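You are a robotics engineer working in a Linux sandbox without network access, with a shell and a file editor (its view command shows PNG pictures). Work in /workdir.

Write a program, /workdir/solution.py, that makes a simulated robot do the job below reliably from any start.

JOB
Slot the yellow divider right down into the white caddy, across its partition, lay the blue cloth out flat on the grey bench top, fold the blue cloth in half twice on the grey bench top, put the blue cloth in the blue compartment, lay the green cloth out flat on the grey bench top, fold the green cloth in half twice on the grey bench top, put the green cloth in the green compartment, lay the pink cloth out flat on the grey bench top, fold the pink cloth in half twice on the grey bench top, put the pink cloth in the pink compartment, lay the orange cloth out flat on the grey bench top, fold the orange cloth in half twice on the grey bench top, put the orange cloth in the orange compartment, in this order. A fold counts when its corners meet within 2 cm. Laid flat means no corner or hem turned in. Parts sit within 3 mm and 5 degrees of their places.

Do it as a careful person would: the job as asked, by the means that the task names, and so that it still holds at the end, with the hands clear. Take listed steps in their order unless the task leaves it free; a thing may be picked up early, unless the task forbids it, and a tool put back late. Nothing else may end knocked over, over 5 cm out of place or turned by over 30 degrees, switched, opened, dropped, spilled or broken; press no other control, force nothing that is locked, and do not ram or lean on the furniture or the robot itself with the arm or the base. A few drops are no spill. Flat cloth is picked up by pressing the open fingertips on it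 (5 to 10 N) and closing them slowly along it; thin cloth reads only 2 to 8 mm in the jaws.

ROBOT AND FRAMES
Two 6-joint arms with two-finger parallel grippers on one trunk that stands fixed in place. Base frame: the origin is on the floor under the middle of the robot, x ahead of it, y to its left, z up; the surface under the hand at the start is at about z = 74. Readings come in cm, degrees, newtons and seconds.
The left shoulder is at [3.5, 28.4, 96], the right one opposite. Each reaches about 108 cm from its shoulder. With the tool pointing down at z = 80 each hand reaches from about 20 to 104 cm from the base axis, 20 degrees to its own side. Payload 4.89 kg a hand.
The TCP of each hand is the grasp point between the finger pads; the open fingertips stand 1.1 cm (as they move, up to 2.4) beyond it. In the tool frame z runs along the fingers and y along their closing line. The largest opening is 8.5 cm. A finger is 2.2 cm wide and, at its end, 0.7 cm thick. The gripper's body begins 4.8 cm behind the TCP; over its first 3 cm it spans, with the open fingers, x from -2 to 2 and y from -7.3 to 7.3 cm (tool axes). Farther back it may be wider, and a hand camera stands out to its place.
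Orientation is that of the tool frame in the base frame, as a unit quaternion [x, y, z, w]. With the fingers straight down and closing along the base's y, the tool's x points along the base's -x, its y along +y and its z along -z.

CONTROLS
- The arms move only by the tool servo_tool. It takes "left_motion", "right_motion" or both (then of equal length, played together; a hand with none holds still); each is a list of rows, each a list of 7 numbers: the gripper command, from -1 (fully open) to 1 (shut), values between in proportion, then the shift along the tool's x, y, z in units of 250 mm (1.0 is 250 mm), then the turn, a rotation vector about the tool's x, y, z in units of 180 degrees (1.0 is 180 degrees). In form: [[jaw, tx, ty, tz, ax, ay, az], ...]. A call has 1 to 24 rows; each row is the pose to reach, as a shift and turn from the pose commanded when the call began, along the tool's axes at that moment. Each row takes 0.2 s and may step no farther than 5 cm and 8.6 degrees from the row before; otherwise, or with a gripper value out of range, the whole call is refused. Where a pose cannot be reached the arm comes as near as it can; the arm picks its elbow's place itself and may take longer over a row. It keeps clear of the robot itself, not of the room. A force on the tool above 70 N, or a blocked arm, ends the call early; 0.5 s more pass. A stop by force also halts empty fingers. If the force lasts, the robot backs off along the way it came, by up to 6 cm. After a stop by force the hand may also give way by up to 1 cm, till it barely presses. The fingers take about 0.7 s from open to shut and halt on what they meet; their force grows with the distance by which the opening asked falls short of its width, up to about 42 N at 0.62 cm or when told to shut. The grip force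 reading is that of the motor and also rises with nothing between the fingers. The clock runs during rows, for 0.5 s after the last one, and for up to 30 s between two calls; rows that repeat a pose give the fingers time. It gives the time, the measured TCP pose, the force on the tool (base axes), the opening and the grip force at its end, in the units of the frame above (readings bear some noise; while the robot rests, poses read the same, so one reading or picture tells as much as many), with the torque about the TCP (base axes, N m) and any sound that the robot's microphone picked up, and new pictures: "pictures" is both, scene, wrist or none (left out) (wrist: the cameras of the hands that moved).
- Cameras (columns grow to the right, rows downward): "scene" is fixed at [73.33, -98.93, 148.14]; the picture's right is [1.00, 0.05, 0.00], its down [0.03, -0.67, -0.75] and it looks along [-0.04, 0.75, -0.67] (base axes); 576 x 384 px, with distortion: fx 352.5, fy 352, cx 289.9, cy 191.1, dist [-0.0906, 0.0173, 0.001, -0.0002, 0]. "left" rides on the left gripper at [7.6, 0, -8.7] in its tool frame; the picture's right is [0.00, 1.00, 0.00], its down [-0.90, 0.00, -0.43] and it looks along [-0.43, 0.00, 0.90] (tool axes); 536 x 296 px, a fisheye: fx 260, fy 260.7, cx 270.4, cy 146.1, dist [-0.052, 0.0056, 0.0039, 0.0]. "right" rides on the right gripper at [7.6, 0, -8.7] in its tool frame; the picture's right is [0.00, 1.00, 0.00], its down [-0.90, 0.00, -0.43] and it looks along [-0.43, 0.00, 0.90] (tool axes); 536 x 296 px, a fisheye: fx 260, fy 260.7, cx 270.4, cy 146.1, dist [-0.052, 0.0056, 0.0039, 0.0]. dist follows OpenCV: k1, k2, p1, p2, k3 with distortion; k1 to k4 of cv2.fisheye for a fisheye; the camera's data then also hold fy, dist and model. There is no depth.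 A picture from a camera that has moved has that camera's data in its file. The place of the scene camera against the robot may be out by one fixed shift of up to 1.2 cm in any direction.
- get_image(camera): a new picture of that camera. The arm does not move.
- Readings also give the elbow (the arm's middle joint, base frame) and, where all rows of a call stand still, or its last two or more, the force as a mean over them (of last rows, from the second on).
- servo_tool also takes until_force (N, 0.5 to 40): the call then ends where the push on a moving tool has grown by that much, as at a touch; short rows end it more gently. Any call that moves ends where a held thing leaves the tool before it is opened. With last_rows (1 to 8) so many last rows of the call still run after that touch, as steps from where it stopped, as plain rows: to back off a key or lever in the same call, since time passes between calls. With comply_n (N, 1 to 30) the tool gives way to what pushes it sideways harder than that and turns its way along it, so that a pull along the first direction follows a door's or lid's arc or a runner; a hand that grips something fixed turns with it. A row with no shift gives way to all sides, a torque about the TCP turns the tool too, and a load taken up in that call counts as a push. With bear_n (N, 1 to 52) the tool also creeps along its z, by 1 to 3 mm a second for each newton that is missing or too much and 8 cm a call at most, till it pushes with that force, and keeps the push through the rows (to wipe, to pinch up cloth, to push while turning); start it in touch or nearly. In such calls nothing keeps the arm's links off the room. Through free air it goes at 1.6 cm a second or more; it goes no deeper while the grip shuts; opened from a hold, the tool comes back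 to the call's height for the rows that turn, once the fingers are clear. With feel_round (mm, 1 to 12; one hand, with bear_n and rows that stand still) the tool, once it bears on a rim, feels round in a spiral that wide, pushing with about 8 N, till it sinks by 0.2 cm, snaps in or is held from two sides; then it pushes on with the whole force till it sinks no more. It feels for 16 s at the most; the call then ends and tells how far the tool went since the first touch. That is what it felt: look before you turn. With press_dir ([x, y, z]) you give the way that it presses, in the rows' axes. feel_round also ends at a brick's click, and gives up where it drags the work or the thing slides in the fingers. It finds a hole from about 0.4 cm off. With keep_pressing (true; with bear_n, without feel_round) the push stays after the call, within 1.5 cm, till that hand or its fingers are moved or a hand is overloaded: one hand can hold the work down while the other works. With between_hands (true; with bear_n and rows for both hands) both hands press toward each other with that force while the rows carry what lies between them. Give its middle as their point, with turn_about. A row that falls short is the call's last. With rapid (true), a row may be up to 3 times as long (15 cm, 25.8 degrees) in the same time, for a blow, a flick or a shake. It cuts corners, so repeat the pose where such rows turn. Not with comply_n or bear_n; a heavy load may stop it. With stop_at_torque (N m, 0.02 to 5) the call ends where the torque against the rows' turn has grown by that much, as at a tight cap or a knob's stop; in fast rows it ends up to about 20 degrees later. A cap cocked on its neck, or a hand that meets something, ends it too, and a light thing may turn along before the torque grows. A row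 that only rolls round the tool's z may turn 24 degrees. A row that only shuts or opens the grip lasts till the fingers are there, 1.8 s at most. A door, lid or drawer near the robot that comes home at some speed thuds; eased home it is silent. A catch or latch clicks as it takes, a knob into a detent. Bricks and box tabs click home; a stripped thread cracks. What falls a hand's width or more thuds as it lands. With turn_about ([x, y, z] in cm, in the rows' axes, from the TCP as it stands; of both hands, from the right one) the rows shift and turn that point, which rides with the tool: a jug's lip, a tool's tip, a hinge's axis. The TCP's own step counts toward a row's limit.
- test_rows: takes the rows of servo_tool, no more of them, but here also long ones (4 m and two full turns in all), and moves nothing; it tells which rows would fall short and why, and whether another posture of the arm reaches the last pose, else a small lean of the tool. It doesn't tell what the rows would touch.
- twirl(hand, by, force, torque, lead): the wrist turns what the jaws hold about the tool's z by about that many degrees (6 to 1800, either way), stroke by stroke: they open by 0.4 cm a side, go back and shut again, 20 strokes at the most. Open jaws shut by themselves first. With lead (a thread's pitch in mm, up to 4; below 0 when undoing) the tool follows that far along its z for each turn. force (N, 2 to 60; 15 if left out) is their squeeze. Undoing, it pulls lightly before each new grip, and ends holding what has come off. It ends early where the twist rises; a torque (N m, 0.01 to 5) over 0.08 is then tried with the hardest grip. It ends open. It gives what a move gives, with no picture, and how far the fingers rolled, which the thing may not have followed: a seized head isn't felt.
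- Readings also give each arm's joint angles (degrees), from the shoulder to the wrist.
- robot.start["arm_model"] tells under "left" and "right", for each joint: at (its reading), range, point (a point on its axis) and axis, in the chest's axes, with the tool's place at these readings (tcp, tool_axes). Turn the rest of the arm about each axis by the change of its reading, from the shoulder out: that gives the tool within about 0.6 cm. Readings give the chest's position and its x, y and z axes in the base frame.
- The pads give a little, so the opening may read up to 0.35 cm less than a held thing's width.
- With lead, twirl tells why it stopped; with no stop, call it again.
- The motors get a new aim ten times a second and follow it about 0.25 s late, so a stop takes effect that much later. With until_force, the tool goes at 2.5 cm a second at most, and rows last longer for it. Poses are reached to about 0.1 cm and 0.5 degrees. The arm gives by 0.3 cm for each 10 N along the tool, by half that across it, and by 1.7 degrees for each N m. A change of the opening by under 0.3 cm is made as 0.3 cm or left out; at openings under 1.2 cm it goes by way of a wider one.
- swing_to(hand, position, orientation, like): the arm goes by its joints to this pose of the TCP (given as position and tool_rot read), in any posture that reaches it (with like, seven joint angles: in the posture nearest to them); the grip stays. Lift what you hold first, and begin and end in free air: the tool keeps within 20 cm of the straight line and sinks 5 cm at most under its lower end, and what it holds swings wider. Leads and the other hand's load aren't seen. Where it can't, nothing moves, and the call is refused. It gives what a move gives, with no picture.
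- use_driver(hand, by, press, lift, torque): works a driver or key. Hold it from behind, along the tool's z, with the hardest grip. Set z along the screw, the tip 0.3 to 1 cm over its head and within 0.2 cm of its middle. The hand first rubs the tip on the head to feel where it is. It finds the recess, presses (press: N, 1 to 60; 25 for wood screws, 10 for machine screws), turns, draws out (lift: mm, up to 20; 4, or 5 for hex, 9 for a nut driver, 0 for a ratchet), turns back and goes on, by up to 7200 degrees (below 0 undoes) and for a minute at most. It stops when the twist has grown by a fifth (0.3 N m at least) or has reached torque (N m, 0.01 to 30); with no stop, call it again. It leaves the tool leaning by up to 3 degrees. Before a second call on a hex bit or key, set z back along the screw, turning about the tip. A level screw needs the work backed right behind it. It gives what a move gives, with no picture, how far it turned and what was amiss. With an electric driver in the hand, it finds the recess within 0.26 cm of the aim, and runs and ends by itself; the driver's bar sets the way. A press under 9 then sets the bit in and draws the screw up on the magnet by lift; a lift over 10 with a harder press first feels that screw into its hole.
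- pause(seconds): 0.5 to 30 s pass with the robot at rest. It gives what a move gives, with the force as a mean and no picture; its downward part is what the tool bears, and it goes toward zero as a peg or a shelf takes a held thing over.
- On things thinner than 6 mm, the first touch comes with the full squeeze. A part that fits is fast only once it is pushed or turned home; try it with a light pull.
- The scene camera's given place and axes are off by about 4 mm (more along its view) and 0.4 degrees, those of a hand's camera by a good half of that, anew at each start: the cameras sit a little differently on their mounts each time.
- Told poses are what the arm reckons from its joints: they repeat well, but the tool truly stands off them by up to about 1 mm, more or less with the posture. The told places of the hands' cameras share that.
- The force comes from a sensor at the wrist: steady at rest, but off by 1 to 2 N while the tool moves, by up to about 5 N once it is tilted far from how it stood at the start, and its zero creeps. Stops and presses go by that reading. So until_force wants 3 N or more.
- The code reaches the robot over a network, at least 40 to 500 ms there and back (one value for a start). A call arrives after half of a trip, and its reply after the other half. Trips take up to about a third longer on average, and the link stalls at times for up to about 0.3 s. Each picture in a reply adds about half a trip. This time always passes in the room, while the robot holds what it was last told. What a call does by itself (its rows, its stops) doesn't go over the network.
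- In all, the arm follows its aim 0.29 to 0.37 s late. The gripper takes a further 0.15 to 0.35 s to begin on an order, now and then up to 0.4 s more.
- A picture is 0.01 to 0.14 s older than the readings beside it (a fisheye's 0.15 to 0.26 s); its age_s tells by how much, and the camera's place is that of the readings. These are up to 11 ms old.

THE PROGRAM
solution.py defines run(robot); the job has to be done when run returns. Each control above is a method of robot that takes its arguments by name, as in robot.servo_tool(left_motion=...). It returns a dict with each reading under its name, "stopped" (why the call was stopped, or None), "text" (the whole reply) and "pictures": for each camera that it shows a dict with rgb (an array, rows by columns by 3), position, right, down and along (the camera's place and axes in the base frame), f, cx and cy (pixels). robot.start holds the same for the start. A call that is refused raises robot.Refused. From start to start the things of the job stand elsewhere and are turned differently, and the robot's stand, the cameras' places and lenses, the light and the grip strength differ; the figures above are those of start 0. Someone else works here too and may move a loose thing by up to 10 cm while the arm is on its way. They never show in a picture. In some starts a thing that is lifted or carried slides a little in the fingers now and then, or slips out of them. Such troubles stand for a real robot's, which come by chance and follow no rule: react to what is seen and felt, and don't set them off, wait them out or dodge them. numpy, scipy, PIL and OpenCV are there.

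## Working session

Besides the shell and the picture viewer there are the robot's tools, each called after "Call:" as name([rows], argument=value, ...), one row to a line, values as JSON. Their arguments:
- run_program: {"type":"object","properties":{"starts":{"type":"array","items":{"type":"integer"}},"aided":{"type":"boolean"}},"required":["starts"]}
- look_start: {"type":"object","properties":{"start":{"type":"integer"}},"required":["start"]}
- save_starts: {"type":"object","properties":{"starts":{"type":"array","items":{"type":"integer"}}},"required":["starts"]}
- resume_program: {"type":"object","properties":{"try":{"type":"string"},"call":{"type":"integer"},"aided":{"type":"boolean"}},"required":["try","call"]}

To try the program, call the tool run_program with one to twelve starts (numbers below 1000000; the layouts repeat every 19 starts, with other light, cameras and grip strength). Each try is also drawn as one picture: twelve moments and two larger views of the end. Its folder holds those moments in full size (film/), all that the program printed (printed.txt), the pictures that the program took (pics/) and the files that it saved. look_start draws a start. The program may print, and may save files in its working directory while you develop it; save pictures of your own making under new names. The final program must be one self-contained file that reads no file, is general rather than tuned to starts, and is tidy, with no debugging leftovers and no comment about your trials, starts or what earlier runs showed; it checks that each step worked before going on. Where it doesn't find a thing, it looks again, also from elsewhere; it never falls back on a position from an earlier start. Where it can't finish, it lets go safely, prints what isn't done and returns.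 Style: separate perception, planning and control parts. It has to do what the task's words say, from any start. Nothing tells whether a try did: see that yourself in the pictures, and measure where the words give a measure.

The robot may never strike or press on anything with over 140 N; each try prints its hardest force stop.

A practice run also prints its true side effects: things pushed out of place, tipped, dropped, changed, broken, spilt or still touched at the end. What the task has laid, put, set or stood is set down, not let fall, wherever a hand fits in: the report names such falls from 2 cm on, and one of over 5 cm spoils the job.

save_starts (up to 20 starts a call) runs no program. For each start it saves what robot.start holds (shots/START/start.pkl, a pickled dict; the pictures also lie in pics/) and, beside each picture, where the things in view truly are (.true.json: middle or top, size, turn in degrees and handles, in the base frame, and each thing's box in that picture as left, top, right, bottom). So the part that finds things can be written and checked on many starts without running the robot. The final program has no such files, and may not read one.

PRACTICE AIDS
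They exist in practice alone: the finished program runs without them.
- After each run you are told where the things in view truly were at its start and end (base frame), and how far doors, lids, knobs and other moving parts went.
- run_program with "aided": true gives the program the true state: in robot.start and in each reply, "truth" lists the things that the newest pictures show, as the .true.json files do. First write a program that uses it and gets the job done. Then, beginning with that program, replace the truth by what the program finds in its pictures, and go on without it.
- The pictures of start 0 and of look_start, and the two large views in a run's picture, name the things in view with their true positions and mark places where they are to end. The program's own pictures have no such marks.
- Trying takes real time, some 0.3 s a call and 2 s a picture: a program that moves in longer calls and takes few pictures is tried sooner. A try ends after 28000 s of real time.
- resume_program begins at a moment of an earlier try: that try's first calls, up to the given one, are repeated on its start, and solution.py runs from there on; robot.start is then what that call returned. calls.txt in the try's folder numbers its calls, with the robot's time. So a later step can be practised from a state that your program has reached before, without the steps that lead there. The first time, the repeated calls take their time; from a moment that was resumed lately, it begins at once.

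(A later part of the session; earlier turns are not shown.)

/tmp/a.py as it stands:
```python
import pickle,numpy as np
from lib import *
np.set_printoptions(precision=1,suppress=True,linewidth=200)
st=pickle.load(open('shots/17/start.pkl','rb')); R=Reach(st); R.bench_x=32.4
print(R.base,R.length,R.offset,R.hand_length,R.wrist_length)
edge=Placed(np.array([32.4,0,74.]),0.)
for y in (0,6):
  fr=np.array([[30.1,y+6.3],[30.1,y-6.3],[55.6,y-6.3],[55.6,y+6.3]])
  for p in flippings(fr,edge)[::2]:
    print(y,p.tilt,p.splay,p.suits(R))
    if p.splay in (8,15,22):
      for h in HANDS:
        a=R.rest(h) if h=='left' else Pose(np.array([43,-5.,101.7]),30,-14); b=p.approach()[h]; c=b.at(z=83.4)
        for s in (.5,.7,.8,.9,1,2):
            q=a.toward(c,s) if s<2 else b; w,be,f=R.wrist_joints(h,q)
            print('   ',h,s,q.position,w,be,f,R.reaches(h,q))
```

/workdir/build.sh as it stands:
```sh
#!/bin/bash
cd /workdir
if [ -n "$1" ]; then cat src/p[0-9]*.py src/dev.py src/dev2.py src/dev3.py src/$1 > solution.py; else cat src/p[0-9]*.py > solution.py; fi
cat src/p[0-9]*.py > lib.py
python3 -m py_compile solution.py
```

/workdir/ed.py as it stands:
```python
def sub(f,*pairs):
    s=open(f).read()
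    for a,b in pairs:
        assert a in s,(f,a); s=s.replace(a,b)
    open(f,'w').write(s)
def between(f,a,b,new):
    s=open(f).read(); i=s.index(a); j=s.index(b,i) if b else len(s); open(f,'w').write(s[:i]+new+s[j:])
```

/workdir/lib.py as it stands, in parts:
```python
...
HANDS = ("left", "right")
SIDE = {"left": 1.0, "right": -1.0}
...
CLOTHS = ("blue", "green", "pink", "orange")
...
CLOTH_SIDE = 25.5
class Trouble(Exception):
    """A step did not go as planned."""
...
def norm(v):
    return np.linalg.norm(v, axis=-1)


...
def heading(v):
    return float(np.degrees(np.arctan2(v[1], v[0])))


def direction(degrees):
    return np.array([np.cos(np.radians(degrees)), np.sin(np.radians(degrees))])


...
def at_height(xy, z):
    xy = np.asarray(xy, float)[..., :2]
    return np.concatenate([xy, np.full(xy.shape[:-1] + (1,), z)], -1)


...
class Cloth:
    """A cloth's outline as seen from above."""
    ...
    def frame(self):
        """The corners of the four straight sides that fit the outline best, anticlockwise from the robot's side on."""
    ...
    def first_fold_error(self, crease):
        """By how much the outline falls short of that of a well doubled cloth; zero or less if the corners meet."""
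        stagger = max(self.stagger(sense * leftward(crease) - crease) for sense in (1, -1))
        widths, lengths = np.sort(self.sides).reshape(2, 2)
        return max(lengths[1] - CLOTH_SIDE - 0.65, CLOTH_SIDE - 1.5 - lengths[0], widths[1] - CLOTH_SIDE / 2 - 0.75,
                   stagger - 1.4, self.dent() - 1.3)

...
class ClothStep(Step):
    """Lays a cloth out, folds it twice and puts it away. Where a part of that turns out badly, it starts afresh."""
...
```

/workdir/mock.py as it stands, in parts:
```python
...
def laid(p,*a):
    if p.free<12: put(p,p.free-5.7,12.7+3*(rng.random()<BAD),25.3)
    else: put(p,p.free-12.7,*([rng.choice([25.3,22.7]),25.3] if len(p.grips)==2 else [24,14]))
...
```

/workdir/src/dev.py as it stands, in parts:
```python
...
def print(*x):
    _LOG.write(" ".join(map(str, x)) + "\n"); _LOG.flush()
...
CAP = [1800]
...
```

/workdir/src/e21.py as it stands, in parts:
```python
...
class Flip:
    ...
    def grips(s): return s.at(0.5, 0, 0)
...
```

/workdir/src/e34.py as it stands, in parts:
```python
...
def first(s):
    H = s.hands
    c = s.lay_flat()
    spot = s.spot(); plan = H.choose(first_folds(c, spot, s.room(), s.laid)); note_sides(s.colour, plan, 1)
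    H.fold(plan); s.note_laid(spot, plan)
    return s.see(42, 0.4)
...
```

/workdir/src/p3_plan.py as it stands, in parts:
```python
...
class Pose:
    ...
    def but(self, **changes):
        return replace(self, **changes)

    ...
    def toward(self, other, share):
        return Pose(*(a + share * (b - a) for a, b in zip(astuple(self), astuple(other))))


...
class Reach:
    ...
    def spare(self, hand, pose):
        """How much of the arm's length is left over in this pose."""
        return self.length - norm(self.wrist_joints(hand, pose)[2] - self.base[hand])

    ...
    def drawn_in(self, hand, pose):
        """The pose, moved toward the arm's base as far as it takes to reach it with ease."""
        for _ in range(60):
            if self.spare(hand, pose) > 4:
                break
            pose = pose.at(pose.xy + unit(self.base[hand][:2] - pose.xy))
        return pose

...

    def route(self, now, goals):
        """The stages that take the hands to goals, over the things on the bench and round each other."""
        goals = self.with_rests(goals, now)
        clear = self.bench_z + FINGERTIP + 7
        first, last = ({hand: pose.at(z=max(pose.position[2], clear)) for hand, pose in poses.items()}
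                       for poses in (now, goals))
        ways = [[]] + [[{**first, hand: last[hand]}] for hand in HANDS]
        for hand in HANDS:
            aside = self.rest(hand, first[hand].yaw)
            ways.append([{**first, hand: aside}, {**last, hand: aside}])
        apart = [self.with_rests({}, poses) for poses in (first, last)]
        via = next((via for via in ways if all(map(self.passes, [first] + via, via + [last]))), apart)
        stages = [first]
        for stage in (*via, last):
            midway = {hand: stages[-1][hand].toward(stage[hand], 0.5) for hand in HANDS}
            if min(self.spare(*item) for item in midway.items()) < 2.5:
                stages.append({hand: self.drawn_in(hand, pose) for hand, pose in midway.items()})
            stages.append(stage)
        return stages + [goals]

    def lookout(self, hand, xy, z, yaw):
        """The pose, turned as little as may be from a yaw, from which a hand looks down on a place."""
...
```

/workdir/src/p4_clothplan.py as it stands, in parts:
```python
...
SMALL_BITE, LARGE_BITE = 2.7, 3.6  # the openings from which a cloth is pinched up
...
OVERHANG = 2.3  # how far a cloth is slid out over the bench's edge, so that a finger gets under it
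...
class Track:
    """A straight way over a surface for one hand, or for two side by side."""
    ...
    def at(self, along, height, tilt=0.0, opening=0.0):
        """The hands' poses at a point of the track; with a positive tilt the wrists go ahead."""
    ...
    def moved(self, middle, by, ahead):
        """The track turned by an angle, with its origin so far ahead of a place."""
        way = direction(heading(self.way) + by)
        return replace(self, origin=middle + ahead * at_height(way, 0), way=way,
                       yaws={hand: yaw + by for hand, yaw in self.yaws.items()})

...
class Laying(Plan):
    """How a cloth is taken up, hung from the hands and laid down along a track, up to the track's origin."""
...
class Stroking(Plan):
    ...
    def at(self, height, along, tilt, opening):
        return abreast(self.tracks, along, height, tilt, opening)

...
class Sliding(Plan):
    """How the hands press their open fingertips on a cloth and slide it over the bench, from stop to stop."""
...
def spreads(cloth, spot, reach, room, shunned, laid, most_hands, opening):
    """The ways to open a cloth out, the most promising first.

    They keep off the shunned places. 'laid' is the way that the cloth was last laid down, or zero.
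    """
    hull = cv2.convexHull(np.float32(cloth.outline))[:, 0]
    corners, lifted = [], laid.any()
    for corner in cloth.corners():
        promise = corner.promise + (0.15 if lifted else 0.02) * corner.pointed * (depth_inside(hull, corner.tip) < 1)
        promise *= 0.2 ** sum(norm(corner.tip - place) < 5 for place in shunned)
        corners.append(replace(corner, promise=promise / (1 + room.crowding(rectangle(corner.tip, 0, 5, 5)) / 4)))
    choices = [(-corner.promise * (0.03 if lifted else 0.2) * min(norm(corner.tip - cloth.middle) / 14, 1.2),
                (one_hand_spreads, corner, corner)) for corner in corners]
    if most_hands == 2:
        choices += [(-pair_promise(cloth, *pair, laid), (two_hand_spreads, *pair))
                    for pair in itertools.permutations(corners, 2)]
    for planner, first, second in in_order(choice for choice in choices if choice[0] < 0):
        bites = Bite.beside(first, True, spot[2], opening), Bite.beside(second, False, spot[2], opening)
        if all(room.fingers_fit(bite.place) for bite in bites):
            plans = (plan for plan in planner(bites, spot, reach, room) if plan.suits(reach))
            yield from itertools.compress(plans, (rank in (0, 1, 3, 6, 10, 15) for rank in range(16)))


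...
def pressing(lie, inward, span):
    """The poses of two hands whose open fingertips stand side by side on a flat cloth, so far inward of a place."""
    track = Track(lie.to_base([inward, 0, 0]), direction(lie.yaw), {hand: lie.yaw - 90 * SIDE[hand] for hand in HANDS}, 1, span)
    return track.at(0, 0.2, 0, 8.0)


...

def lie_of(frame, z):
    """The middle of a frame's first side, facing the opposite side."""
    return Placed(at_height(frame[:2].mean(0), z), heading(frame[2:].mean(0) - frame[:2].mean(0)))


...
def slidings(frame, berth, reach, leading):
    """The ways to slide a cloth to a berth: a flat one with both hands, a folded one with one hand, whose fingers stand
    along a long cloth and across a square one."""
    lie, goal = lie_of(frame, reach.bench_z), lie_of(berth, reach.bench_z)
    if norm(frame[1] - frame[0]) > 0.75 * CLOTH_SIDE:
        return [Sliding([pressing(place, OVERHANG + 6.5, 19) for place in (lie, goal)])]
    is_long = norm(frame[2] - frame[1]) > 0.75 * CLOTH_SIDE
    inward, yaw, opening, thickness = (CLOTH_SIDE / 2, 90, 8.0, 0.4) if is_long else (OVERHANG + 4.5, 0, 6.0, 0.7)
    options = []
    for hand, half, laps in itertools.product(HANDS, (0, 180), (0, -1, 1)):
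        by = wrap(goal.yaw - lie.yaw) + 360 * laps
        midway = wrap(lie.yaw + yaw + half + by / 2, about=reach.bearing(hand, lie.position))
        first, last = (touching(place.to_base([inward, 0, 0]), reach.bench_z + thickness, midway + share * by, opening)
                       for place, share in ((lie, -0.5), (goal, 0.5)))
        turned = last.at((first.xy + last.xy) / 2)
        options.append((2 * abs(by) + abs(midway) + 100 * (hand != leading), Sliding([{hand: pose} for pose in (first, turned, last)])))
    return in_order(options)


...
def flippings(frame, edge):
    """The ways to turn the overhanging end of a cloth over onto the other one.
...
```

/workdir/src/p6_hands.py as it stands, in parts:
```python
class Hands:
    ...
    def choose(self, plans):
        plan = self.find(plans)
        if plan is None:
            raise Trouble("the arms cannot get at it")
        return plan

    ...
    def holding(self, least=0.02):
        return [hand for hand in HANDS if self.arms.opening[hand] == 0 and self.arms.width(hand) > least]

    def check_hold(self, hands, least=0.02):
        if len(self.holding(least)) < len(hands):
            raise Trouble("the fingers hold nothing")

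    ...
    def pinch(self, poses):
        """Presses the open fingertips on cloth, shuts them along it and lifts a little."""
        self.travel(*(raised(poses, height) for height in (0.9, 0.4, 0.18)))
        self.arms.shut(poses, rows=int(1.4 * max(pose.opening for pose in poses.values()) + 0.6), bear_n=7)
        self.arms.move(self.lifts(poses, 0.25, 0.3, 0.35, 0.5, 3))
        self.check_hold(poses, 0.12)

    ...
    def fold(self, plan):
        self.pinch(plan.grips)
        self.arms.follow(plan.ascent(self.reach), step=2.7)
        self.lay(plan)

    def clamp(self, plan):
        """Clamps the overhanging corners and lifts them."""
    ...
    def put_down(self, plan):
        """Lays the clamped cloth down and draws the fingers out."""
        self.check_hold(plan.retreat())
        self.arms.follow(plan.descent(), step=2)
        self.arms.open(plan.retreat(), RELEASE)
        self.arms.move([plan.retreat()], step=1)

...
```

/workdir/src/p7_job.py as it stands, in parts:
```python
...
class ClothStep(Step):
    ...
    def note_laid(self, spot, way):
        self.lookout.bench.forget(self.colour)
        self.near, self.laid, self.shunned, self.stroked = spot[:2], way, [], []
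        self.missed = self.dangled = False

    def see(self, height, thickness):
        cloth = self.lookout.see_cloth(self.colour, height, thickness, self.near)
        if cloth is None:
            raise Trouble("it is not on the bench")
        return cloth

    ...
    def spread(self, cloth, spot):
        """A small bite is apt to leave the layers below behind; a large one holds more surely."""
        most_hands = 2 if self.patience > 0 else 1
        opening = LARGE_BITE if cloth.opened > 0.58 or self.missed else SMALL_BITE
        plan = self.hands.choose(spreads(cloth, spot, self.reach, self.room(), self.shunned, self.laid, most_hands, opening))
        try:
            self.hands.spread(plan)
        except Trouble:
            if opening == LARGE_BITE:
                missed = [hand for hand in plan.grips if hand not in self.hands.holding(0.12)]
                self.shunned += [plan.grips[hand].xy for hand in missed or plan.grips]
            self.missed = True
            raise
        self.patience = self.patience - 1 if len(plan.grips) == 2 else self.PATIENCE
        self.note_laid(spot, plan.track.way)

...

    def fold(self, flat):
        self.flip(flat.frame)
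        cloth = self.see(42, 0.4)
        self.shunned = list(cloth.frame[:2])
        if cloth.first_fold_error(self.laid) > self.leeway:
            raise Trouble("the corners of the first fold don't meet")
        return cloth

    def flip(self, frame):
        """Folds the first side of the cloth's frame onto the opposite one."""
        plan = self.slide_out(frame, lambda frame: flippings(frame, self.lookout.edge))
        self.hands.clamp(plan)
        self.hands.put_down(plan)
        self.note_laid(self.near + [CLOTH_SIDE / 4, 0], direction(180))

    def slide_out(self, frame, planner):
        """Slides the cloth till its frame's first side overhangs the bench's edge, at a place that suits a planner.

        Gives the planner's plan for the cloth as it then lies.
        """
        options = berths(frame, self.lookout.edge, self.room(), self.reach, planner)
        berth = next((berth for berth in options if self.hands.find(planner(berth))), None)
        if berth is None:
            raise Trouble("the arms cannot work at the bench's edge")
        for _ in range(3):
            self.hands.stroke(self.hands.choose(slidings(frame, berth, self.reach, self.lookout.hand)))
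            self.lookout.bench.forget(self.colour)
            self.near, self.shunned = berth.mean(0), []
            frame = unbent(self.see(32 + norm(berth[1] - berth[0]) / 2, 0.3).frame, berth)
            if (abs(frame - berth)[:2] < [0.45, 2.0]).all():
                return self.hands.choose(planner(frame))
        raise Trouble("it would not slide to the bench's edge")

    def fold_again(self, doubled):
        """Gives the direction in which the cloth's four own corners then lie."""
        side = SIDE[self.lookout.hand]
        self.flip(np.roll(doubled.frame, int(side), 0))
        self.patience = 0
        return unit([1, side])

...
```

```bash
cd /workdir; PYTHONPATH=.:$PYTHONPATH python3 /tmp/a.py | head -70
```

```text
{'left': array([ 6., 42., 96.]), 'right': array([  6., -42.,  96.])} 81.7009892385342 13.403932000000001 24.209142999999997 9.992715000000002
0 60 0 False
0 54 0 False
0 54 8 True
    left 0.5 [38.4 29.1 93.7] [ 39.3  40.2 115.2] [ 30.2  36.7 117.4] [ 25.4  49.3 117.4] True
    left 0.7 [35.4 20.8 89.6] [ 36.1  35.7 108.6] [ 26.6  33.3 110.8] [ 23.4  46.3 110.8] True
    left 0.8 [33.8 16.6 87.5] [ 34.3  33.3 105.1] [ 24.7  31.6 106.9] [ 22.4  44.8 106.9] True
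    left 0.9 [32.3 12.4 85.5] [ 32.5  30.7 101.3] [ 22.6  29.9 102.4] [ 21.5  43.2 102.4] True
    left 1 [30.8  8.2 83.4] [30.6 27.9 97.5] [20.6 28.2 97. ] [21.  41.6 97. ] True
    left 2 [30.8  8.2 76.9] [30.6 27.9 91. ] [20.6 28.2 90.5] [21.  41.6 90.5] True
    right 0.5 [36.9 -6.6 92.6] [ 43.2 -16.5 113.7] [ 33.7 -19.4 115.2] [ 37.7 -32.2 115.2] True
    right 0.7 [34.5 -7.3 88.9] [ 38.9 -21.8 107.7] [ 29.1 -23.7 108.5] [ 31.7 -36.9 108.5] True
    right 0.8 [33.2 -7.6 87.1] [ 36.3 -24.1 104.5] [ 26.4 -25.5 104.9] [ 28.4 -38.8 104.9] True
    right 0.9 [32.  -7.9 85.2] [ 33.6 -26.1 101.1] [ 23.6 -27.  101. ] [ 24.8 -40.4 101. ] True
    right 1 [30.8 -8.2 83.4] [ 30.6 -27.9  97.5] [ 20.6 -28.2  97. ] [ 21.  -41.6  97. ] True
    right 2 [30.8 -8.2 76.9] [ 30.6 -27.9  91. ] [ 20.6 -28.2  90.5] [ 21.  -41.6  90.5] True
0 52 15 True
    left 0.5 [38.6 29.1 93.7] [ 40.8  39.9 115.3] [ 31.7  36.7 117.8] [ 27.3  49.4 117.8] True
    left 0.7 [35.6 20.8 89.6] [ 38.1  35.4 108.7] [ 28.7  33.3 111.5] [ 25.8  46.4 111.5] True
    left 0.8 [34.2 16.6 87.5] [ 36.5  32.9 105.2] [ 26.9  31.5 107.8] [ 25.   44.8 107.8] True
    left 0.9 [32.7 12.4 85.5] [ 34.8  30.4 101.6] [ 25.   29.8 103.5] [ 24.2  43.1 103.5] True
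    left 1 [31.2  8.2 83.4] [32.9 27.6 97.8] [23.  28.  98.5] [23.5 41.4 98.5] True
    left 2 [31.2  8.2 77.1] [32.9 27.6 91.5] [23.  28.  92.2] [23.5 41.4 92.2] True
    right 0.5 [37.1 -6.6 92.6] [ 44.6 -15.9 113.6] [ 35.3 -18.8 115.7] [ 39.3 -31.6 115.7] True
    right 0.7 [34.7 -7.3 88.9] [ 40.8 -21.2 107.7] [ 31.2 -23.2 109.4] [ 33.8 -36.3 109.4] True
    right 0.8 [33.6 -7.6 87.1] [ 38.4 -23.6 104.6] [ 28.7 -25.1 106. ] [ 30.6 -38.3 106. ] True
    right 0.9 [32.4 -7.9 85.2] [ 35.8 -25.7 101.2] [ 25.9 -26.7 102.3] [ 27.2 -40.  102.3] True
    right 1 [31.2 -8.2 83.4] [ 32.9 -27.6  97.8] [ 23.  -28.   98.5] [ 23.5 -41.4  98.5] True
    right 2 [31.2 -8.2 77.1] [ 32.9 -27.6  91.5] [ 23.  -28.   92.2] [ 23.5 -41.4  92.2] True
0 48 22 True
    left 0.5 [38.8 29.1 93.7] [ 42.5  39.2 115.4] [ 33.4  36.4 118.3] [ 29.4  49.2 118.3] True
    left 0.7 [36.  20.8 89.6] [ 40.3  34.5 109. ] [ 31.   32.9 112.3] [ 28.6  46.1 112.3] True
    left 0.8 [34.6 16.6 87.5] [ 38.9  32.1 105.6] [ 29.5  31.  108.8] [ 28.1  44.4 108.8] True
    left 0.9 [33.1 12.4 85.5] [ 37.4  29.5 102.1] [ 27.8  29.2 104.8] [ 27.5  42.6 104.8] True
    left 1 [31.7  8.2 83.4] [35.7 26.8 98.4] [ 26.   27.4 100.3] [ 26.8  40.7 100.3] True
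    left 2 [31.7  8.2 77.3] [35.7 26.8 92.3] [26.  27.4 94.2] [26.8 40.7 94.2] True
    right 0.5 [37.4 -6.6 92.6] [ 46.1 -14.8 113.6] [ 36.9 -17.8 116.2] [ 41.  -30.6 116.2] True
    right 0.7 [35.1 -7.3 88.9] [ 42.9 -20.1 107.9] [ 33.4 -22.2 110.4] [ 36.4 -35.3 110.4] True
    right 0.8 [34.  -7.6 87.1] [ 40.8 -22.5 104.8] [ 31.2 -24.1 107.2] [ 33.5 -37.3 107.2] True
    right 0.9 [32.8 -7.9 85.2] [ 38.4 -24.7 101.7] [ 28.7 -25.9 103.8] [ 30.3 -39.2 103.8] True
    right 1 [31.7 -8.2 83.4] [ 35.7 -26.8  98.4] [ 26.  -27.4 100.3] [ 26.8 -40.7 100.3] True
    right 2 [31.7 -8.2 77.3] [ 35.7 -26.8  92.3] [ 26.  -27.4  94.2] [ 26.8 -40.7  94.2] True
0 48 30 True
6 60 0 False
6 54 0 False
6 54 8 False
    left 0.5 [38.4 32.1 93.7] [ 39.3  43.2 115.2] [ 30.6  39.  117.7] [ 24.8  51.  117.7] True
    left 0.7 [35.4 25.  89.6] [ 36.1  39.9 108.6] [ 27.3  36.3 111.8] [ 22.2  48.7 111.8] True
    left 0.8 [33.8 21.4 87.5] [ 34.3  38.1 105.1] [ 25.5  34.8 108.4] [ 20.9  47.4 108.4] False
    left 0.9 [32.3 17.8 85.5] [ 32.5  36.1 101.3] [ 23.5  33.3 104.6] [ 19.6  46.1 104.6] False
    left 1 [30.8 14.2 83.4] [30.6 33.9 97.5] [ 21.3  31.8 100.4] [ 18.3  44.8 100.4] False
    left 2 [30.8 14.2 76.9] [30.6 33.9 91. ] [21.3 31.8 93.9] [18.3 44.8 93.9] False
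    right 0.5 [36.9 -3.6 92.6] [ 43.2 -13.5 113.7] [ 33.9 -17.1 114.8] [ 38.7 -29.6 114.8] True
    right 0.7 [34.5 -3.1 88.9] [ 38.9 -17.6 107.7] [ 29.4 -20.6 107.7] [ 33.4 -33.4 107.7] True
    right 0.8 [33.2 -2.8 87.1] [ 36.3 -19.3 104.5] [ 26.8 -22.1 103.6] [ 30.5 -34.9 103.6] True
    right 0.9 [32.  -2.5 85.2] [ 33.6 -20.7 101.1] [ 24.1 -23.3  99.1] [ 27.6 -36.2  99.1] True
    right 1 [30.8 -2.2 83.4] [ 30.6 -21.9  97.5] [ 21.5 -24.2  94.1] [ 24.8 -37.2  94.1] True
    right 2 [30.8 -2.2 76.9] [ 30.6 -21.9  91. ] [ 21.5 -24.2  87.6] [ 24.8 -37.2  87.6] True
6 52 15 True
    left 0.5 [38.6 32.1 93.7] [ 40.8  42.9 115.3] [ 32.1  39.  118.1] [ 26.6  51.2 118.1] True
    left 0.7 [35.6 25.  89.6] [ 38.1  39.6 108.7] [ 29.3  36.3 112.3] [ 24.7  48.9 112.3] True
    left 0.8 [34.2 21.4 87.5] [ 36.5  37.7 105.2] [ 27.7  34.9 109. ] [ 23.6  47.7 109. ] True
    left 0.9 [32.7 17.8 85.5] [ 34.8  35.8 101.6] [ 25.8  33.4 105.4] [ 22.4  46.3 105.4] True
    left 1 [31.2 14.2 83.4] [32.9 33.6 97.8] [ 23.8  31.8 101.3] [ 21.2  45.  101.3] True
    left 2 [31.2 14.2 77.1] [32.9 33.6 91.5] [23.8 31.8 95. ] [21.2 45.  95. ] True
    right 0.5 [37.1 -3.6 92.6] [ 44.6 -12.9 113.6] [ 35.4 -16.4 115.3] [ 40.2 -28.9 115.3] True
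    right 0.7 [34.7 -3.1 88.9] [ 40.8 -17.  107.7] [ 31.3 -20.  108.6] [ 35.3 -32.8 108.6] True
    right 0.8 [33.6 -2.8 87.1] [ 38.4 -18.8 104.6] [ 28.8 -21.5 104.7] [ 32.5 -34.4 104.7] True
    right 0.9 [32.4 -2.5 85.2] [ 35.8 -20.3 101.2] [ 26.2 -22.9 100.5] [ 29.6 -35.8 100.5] True
    right 1 [31.2 -2.2 83.4] [ 32.9 -21.6  97.8] [ 23.4 -23.9  95.8] [ 26.6 -37.   95.8] True
```

```bash
cd /workdir; cp -r src old/src_048; cat ed.py; cat > /tmp/e.py <<'E'
from ed import *
sub('src/p3_plan.py',
('''        for stage in (*via, last):
            midway = {hand: stages[-1][hand].toward(stage[hand], 0.5) for hand in HANDS}
            if min(self.spare(*item) for item in midway.items()) < 2.5:
                stages.append({hand: self.drawn_in(hand, pose) for hand, pose in midway.items()})
            stages.append(stage)
''','''        for stage in (*via, last):
            stages += [{hand: self.midway(hand, stages[-1][hand], stage[hand]) for hand in HANDS}, stage]
'''),
('''    def route(self, now, goals):''','''    def midway(self, hand, first, last):
        """The pose to pass between two others. It is within easy reach, and a hand doesn't turn while it lies on its side."""
        pose, flatter = first.toward(last, 0.5), max(first, last, key=lambda end: abs(end.roll))
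        return self.drawn_in(hand, pose.but(yaw=flatter.yaw) if abs(flatter.roll) > 40 else pose)

    def route(self, now, goals):'''))
sub('src/p4_clothplan.py',
('''def lie_of(frame, z):''','''FOLD_SENSE = [-1]


def first_folds(frame, spot):
    """The ways to lift the flat cloth by its midline and lay it down doubled.

    The half that ends up underneath loses length in the bend, so the pinch lies a little behind the midline.
    """
    opening, sense = 3.4, FOLD_SENSE[0]
    free = (CLOTH_SIDE - opening) / 2
    midline = (frame[0] + frame[3] - frame[1] - frame[2]) / 2
    swing = heading(midline) - 90
    line = Track(at_height(frame.mean(0), spot[2]), sense * direction(swing), {hand: swing - 90 * SIDE[hand] for hand in HANDS},
                 sense, norm(midline) - 3.8)
    for tilt, shift in itertools.product((35, 20, 5), (0, 2.5, 5)):
        track = line.moved(spot + [shift, 0, 0], -swing, free + 0.7 - CLOTH_SIDE / 4)
        yield Laying(line.at(-0.3, 0, 0, opening), track, free, 8, tilt, 1.6)


def lie_of(frame, z):'''),
('''    """The ways to slide a cloth to a berth: a flat one with both hands, a folded one with one hand, whose fingers stand
    along a long cloth and across a square one."""
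    lie, goal = lie_of(frame, reach.bench_z), lie_of(berth, reach.bench_z)
    if norm(frame[1] - frame[0]) > 0.75 * CLOTH_SIDE:
        return [Sliding([pressing(place, OVERHANG + 6.5, 19) for place in (lie, goal)])]
''','''    """The ways to slide a folded cloth to a berth. The fingers stand along a long cloth and across a square one."""
    lie, goal = lie_of(frame, reach.bench_z), lie_of(berth, reach.bench_z)
'''))
sub('src/p6_hands.py',('''        self.check_hold(poses, 0.12)''','''        self.check_hold(poses, 0.04)'''))
between('src/p7_job.py','    def fold(self, flat):','    def slide_out','''    def fold(self, flat):
        spot = self.spot()
        plan = self.hands.choose(first_folds(flat.frame, spot))
        self.hands.fold(plan)
        self.note_laid(spot, plan.track.way)
        cloth = self.see(42, 0.4)
        self.shunned = [corner for corner in cloth.frame if (corner - cloth.middle) @ self.laid > 0]
        if cloth.first_fold_error(self.laid) > self.leeway:
            raise Trouble("the corners of the first fold don't meet")
        return cloth

''')
sub('src/p7_job.py',('''        self.flip(np.roll(doubled.frame, int(side), 0))
        self.patience = 0
''','''        frame = np.roll(doubled.frame, -int(side * np.sign(self.laid[0])), 0)
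        plan = self.slide_out(frame, lambda frame: flippings(frame, self.lookout.edge))
        self.hands.clamp(plan)
        self.hands.put_down(plan)
        self.note_laid(self.near + [CLOTH_SIDE / 4, 0], direction(180))
        self.patience = 0
'''),
('''            if opening == LARGE_BITE:
                missed = [hand for hand in plan.grips if hand not in self.hands.holding(0.12)]
                self.shunned += [plan.grips[hand].xy for hand in missed or plan.grips]
''','''            if self.missed:
                empty = [hand for hand in plan.grips if hand not in self.hands.holding(0.04)]
                self.shunned += [plan.grips[hand].xy for hand in empty or plan.grips]
'''))
sub('src/p4_clothplan.py',('promise *= 0.2 ** sum(','promise *= 0.05 ** sum('))
E
PYTHONPATH=.:$PYTHONPATH python3 /tmp/e.py; sed -n '/    def fold(self, flat)/,/    def stow/p' src/p7_job.py; grep -h "^W \|^SEE.* 1.0 \|^PLAN.*clamp" runs/04[68]*/log.txt | grep -B1 "^SEE" | grep -v "^--" | paste - - | cut -c1-150
```

```text
def sub(f,*pairs):
    s=open(f).read()
    for a,b in pairs:
        assert a in s,(f,a); s=s.replace(a,b)
    open(f,'w').write(s)
def between(f,a,b,new):
    s=open(f).read(); i=s.index(a); j=s.index(b,i) if b else len(s); open(f,'w').write(s[:i]+new+s[j:])
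    def fold(self, flat):
        spot = self.spot()
        plan = self.hands.choose(first_folds(flat.frame, spot))
        self.hands.fold(plan)
        self.note_laid(spot, plan.track.way)
        cloth = self.see(42, 0.4)
        self.shunned = [corner for corner in cloth.frame if (corner - cloth.middle) @ self.laid > 0]
        if cloth.first_fold_error(self.laid) > self.leeway:
            raise Trouble("the corners of the first fold don't meet")
        return cloth

    def slide_out(self, frame, planner):
        """Slides the cloth till its frame's first side overhangs the bench's edge, at a place that suits a planner.

        Gives the planner's plan for the cloth as it then lies.
        """
        options = berths(frame, self.lookout.edge, self.room(), self.reach, planner)
        berth = next((berth for berth in options if self.hands.find(planner(berth))), None)
        if berth is None:
            raise Trouble("the arms cannot work at the bench's edge")
        for _ in range(3):
            self.hands.stroke(self.hands.choose(slidings(frame, berth, self.reach, self.lookout.hand)))
            self.lookout.bench.forget(self.colour)
            self.near, self.shunned = berth.mean(0), []
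            frame = unbent(self.see(32 + norm(berth[1] - berth[0]) / 2, 0.3).frame, berth)
            if (abs(frame - berth)[:2] < [0.45, 2.0]).all():
                return self.hands.choose(planner(frame))
        raise Trouble("it would not slide to the bench's edge")

    def fold_again(self, doubled):
        """Gives the direction in which the cloth's four own corners then lie."""
        side = SIDE[self.lookout.hand]
        frame = np.roll(doubled.frame, -int(side * np.sign(self.laid[0])), 0)
        plan = self.slide_out(frame, lambda frame: flippings(frame, self.lookout.edge))
        self.hands.clamp(plan)
        self.hands.put_down(plan)
        self.note_laid(self.near + [CLOTH_SIDE / 4, 0], direction(180))
        self.patience = 0
        return unit([1, side])

    def stow(self, open_corner):
W [0.41]	SEE 100 blue 1.0 | E-1.07 | T [0.9 0.0 0.6 0.3 0.9 0.6] [1.4 0.6 0.7 1.3] 0.27 top1.8
W [0.12, 0.61]	SEE 130 green 0.15 | t339 0.3
W [0.2, 0.32]	SEE 180 green 0.15 | t476 u2.37 | T [23.3 20.1 25.1 25.1 30.8 35.2] [0.1 0.1 0.1 0.8] 0.88 top1.8
W [0.41]	SEE 396 green 1.0 | E-1.03 | T [0.2 0.4 1.2 1.4 0.6 1.2] [0.6 1.1 1.1 1.3] 0.25 top2.0
W [0.41]	SEE 487 pink 1.0 | E-0.68 | T [0.4 0.6 1.0 0.8 0.7 1.2] [1.2 0.8 0.6 1.3] 0.25 top3.1
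W [0.24, 0.2]	SEE 140 blue 0.15 | t377 u-0.40 | T [25.6 24.7 24.7 25.3 35.8 35.0] [0.1 0.1 0.4 1.4] 0.99 top1.4
W [0.24, 0.24]	SEE 155 blue 0.4 | t415 [25.3 12.5 25.6 12.7] d0.5 | T [25.4 0.4 24.7 1.0 25.7 24.4] [0.5 1.  1.1 1.5] 0.52 top1.5
W [0.24, 0.24]	SEE 324 blue 0.4 | t860 [25.6 12.4 25.6 12.7] d0.7 | T [25.4 1.0 24.7 1.4 25.6 24.5] [0.1 1.1 2.2 2.4] 0.51 top2.4
SEE 330 blue 0.4 | t875 [25.2 12.5 25.9 12.5] d0.7 | T [25.5 1.0 24.9 1.3 25.8 24.6] [0.1 0.6 1.8 2.4] 0.5 top2.4	W [0.36]
SEE 100 blue 1.0 | E-1.05 | T [1.5 0.6 1.2 0.5 1.3 1.6] [1.5 1.  1.2 1. ] 0.27 top2.0	W [0.24, 0.2]
SEE 190 green 0.15 | t510 u3.18 | T [20.1 24.3 16.2 24.9 32.6 28.3] [0.1 0.8 2.1 0.1] 0.81 top2.5	W [0.24, 0.24]
SEE 91 blue 0.7 | t230 [12.6 12.5 12.8 12.3] d0.3 | T [0.9 0.2 1.2 1.6 1.0 1.0] [1.5 0.2 0.3 0.7] 0.25 top1.9	W [0.4]
SEE 112 blue 1.0 | E-1.06 | T [0.7 0.1 0.9 0.1 0.8 0.8] [1.2 0.6 0.7 0.5] 0.26 top2.2	W [0.4]
SEE 394 green 1.0 | E-0.88 | T [1.3 1.0 0.2 2.3 2.2 1.1] [1.4 1.4 0.9 1.2] 0.26 top2.3	W [0.24, 0.24]
SEE 464 pink 0.4 | t1216 [25.  12.7 25.7 12.7] d0.4 | T [24.2 1.0 24.8 0.4 25.0 24.0] [0.1 1.  0.7 0.1] 0.5 top1.9	W [0.22, 0.22]
SEE 100 blue 0.4 | t263 [13.3 13.3 12.7 13.1] d0.5 | T [0.9 0.2 1.4 0.5 0.9 1.4] [ 1.  -0.4 -0.2  0.1] 0.27 top1.6	W [0.37]
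SEE 113 blue 1.0 | E-1.10 | T [0.4 0.2 1.3 0.9 0.4 1.2] [1.3 0.5 0.7 1. ] 0.26 top2.4	W [0.37, 0.3]
SEE 160 green 0.15 | t444 0.44	W [0.18]
SEE 170 green 0.15 | t472 0.45	W [0.18, 0.18]
SEE 392 green 0.4 | t1108 [25.3 12.4 24.5 12.4] d0.5 | T [1.8 23.8 1.0 25.1 25.2 23.8] [ 1.6  0.1 -1.3  0. ] 0.49 top1.6	W [0.22, 0.22]
SEE 414 green 0.4 | t1160 [12.8 13.1 13.1 12.5] d0.7 | T [2.1 1.7 1.1 1.1 1.0 2.8] [-0.1 -0.7  1.5 -0.7] 0.27 top2.1	W [0.37]
SEE 426 green 1.0 | E-0.85 | T [2.1 1.8 1.0 1.2 1.3 2.6] [1.1 0.5 2.  0.5] 0.27 top2.6	W [0.4]
SEE 104 blue 1.0 | E-1.09 | T [0.3 0.0 0.3 0.5 0.3 0.3] [1.2 0.5 0.7 1. ] 0.26 top1.9	W [0.21, 0.21]
SEE 130 green 0.15 | t330 u2.72 | T [20.0 24.1 18.0 23.2 33.1 27.2] [1.8 0.1 0.1 1.8] 0.87 top1.8	W [0.4]
SEE 196 green 1.0 | E-1.08 | T [2.4 2.8 0.3 0.3 0.6 2.5] [1.  1.1 0.5 0.7] 0.26 top1.9	W [0.4]
SEE 356 pink 1.0 | E-0.90 | T [0.7 0.2 0.9 0.1 0.9 0.8] [0.9 1.1 1.6 0.7] 0.27 top2.3	W [0.23, 0.23]
SEE 501 orange 0.4 | t1266 [13.  12.7 12.7 12.7] d0.5 | T [0.6 0.4 0.4 0.9 1.0 0.2] [-0.2  0.2  0.3 -1.2] 0.26 top1.8	W [0.4]
SEE 513 orange 1.0 | E-1.01 | T [0.6 0.3 1.2 0.4 0.9 0.9] [1.2 1.2 1.4 0.5] 0.27 top1.8	W [0.17, 0.17]
SEE 56 blue 0.15 | t144 u-0.60 | T [25.4 25.2 25.5 25.7 36.2 35.8] [0.2 0.1 0.4 0.5] 1.0 top0.5	SEE 62 blue 0.3 | t154 [25.5 25.2 25.2 25.2] d0.3 | T 
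W [0.41]	SEE 108 blue 1.0 | E-0.26 | T [2.4 0.8 1.2 0.8 1.6 2.0] [0.6 2.6 1.5 1.2] 0.27 top2.7
SEE 110 green 0.15 | t276 0.22	W [0.29, 0.29]
SEE 130 green 0.15 | t338 0.32	W [0.64, 0.0]
SEE 170 green 0.15 | t430 0.5	W [0.72, 0.23]
SEE 222 green 0.7 | t563 [12.7 12.7 12.4 12.4] d0.4 | T [0.6 0.5 0.9 0.3 1.0 0.7] [0.5 0.4 0.1 0.3] 0.27 top2.9	SEE 229 green 0.3 | t580 [12.9 12.8 12
W [0.41]	SEE 241 green 1.0 | E-0.98 | T [0.7 1.3 1.0 0.8 1.7 0.8] [1.  0.9 0.5 0.7] 0.27 top2.9
W [0.2, 0.32]	SEE 281 pink 0.15 | t710 u0.35 | T [25.4 25.3 24.3 24.9 36.3 34.4] [0.1 0.1 0.7 1. ] 1.0 top1.4
W [0.23, 0.2]	SEE 314 pink 0.15 | t790 u-0.12 | T [25.6 25.6 24.3 25.2 36.1 35.1] [0.1 0.1 0.1 0.5] 1.0 top0.7
W [0.17, 0.17]	SEE 336 pink 0.3 | t844 [12.7 25.9 12.5 25.7] d0.4 | T [25.5 0.3 24.7 1.0 25.7 24.5] [0.8 0.7 0.1 0.3] 0.52 top1.0
W [0.41]	SEE 366 pink 1.0 | E-1.06 | T [0.9 0.3 1.7 0.6 1.3 1.4] [1.  1.2 0.5 1.5] 0.28 top2.1
W [0.15, 0.15]	SEE 63 blue 0.15 | t165 u-0.36 | T [25.5 24.6 25.5 25.7 36.0 35.6] [0.2 0.1 1.3 0.5] 1.0 top1.3
SEE 69 blue 0.3 | t177 [25.6 24.6 25.1 24.9] d0.4 | T [25.4 24.8 25.5 25.7 36.1 35.6] [ 0.2  0.1 -0.7 -0.6] 1.0 top0.5	W [0.35]
SEE 120 blue 1.0 | E-0.97 | T [0.7 0.6 0.5 0.5 0.3 0.3] [0.5 1.7 1.3 1. ] 0.25 top2.7	W [0.24, 0.2]
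SEE 148 green 0.15 | t386 u-0.58 | T [25.5 25.5 25.8 25.3 36.2 36.0] [0.1 0.8 0.1 0.4] 1.0 top0.8	W [0.24, 0.33]
SEE 190 green 0.15 | t480 0.25	W [0.15, 0.15]
SEE 86 blue 0.3 | t223 [12.4 26.  12.2 25.6] d0.4 | T [25.5 1.0 25.4 0.8 25.7 25.2] [ 0.2 -0.4  0.1  0.5] 0.5 top1.4	W [0.32]
SEE 116 blue 1.0 | E0.58 | T [1.5 1.1 0.7 0.5 0.5 1.8] [0.6 2.  1.8 0.8] 0.25 top3.1	W [0.24]
SEE 100 blue 0.15 | t252 0.39	W [0.4]
SEE 179 blue 1.0 | E-1.04 | T [0.2 1.1 1.4 0.2 1.3 0.4] [0.5 1.7 1.  0.7] 0.26 top2.7	W [0.28, 0.24]
SEE 260 green 0.15 | t666 u0.42 | T [24.7 24.3 24.3 25.4 35.4 34.4] [0.1 0.1 1.3 0.1] 1.0 top1.3	W [0.24, 0.2]
SEE 292 green 0.15 | t745 u0.02 | T [24.5 24.6 25.3 25.3 35.9 34.6] [0.5 0.8 0.1 0.2] 1.0 top0.8	SEE 297 green 0.15 | t756 u-0.46 | T [25.0 25.1 25.3 
SEE 303 green 0.3 | t768 [25.4 25.1 25.4 25.6] d0.5 | T [24.8 25.1 25.5 25.4 35.9 35.4] [-0.2  1.1  0.1  0.1] 1.0 top1.1	W [0.18, 0.18]
SEE 64 blue 0.15 | t170 u-0.40 | T [25.5 25.2 25.5 25.5 36.1 35.8] [0.2 0.1 0.1 0.1] 1.0 top0.6	W [0.15, 0.18]
SEE 133 blue 0.15 | t345 u-0.38 | T [25.4 24.9 25.5 25.2 35.6 35.9] [0.4 0.7 0.6 0.1] 1.0 top0.8	W [0.15, 0.15]
SEE 150 blue 0.4 | t389 [25.7 12.4 25.4 12.5] d0.4 | T [25.1 0.5 25.6 0.3 25.5 25.2] [0.6 0.5 0.4 0.1] 0.51 top1.3	W [0.4]
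SEE 108 blue 1.0 | E-1.09 | T [1.2 0.8 0.2 0.5 0.7 0.8] [0.7 2.  1.1 0.8] 0.26 top2.5	SEE 110 green 0.15 | t286 0.24
W [0.21, 0.4]	SEE 130 green 0.15 | t348 0.4
W [0.17, 0.17]	SEE 207 green 0.3 | t546 [12.5 25.9 12.5 25.2] d0.5 | T [25.2 1.0 25.5 0.2 25.3 25.4] [ 0.5  0.9  0.1 -0.4] 0.52 top1.2
W [0.4]	SEE 244 green 1.0 | E-0.82 | T [0.5 0.9 0.6 0.6 0.4 0.7] [1.1 1.  0.5 1.4] 0.27 top2.2
```

```bash
cd /workdir; cat > src/e36.py <<'E'
CAP[0] = 2100
_f1 = Cloth.first_fold_error
Cloth.first_fold_error = lambda self, w: _f1(self, w) - 0.6
_f2 = Cloth.second_fold_error
Cloth.second_fold_error = lambda self, w: _f2(self, w) - 0.5
_se2 = stowing_error
def stowing_error(*a): return _se2(*a) - 3
_fold = ClothStep.fold
def _alt(self, flat):
    FOLD_SENSE[0] = 1 if (CLOTHS.index(self.colour) + round(self.lookout.caddy.position[0] / 5)) % 2 else -1
    print("VAR", "away" if FOLD_SENSE[0] > 0 else "toward")
    return _fold(self, flat)
ClothStep.fold = _alt
E
./build.sh e36.py; for l in 3 7; do python3 mock.py $l 2>&1 | tail -3; grep -c . /tmp/mock/log.txt; grep "^The\|^Giv\|^Not\|^VAR" /tmp/mock/log.txt | tr '\n' ' '; grep "^PLAN.*way" /tmp/mock/log.txt | cut -d'|' -f2 | tr '\n' ';'; grep " test " /tmp/mock/log.txt | awk '{print $3}' | sort -n | tail -1; done
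```

```text
clock 718.2
407
VAR SLOT -0.4 59.0 VAR toward VAR away VAR toward VAR away The job is done.  2 way180  t15 ; 2 way180  t35 ; 2 way180  t15 ; 2 way-0  t35 ; 2 way180  t15 ; 2 way180  t35 ; 2 way180  t15 ; 2 way0  t35 ;17
clock 763.8
431
VAR SLOT -0.4 59.0 VAR toward VAR away VAR toward VAR away The job is done.  2 way180  t30 d4; 2 way-180  t35 ; 2 way180  t30 d4; 2 way0  t20 ; 2 way180  t30 d4; 2 way180  t35 ; 2 way180  t30 d4; 2 way0  t20 ;16
```

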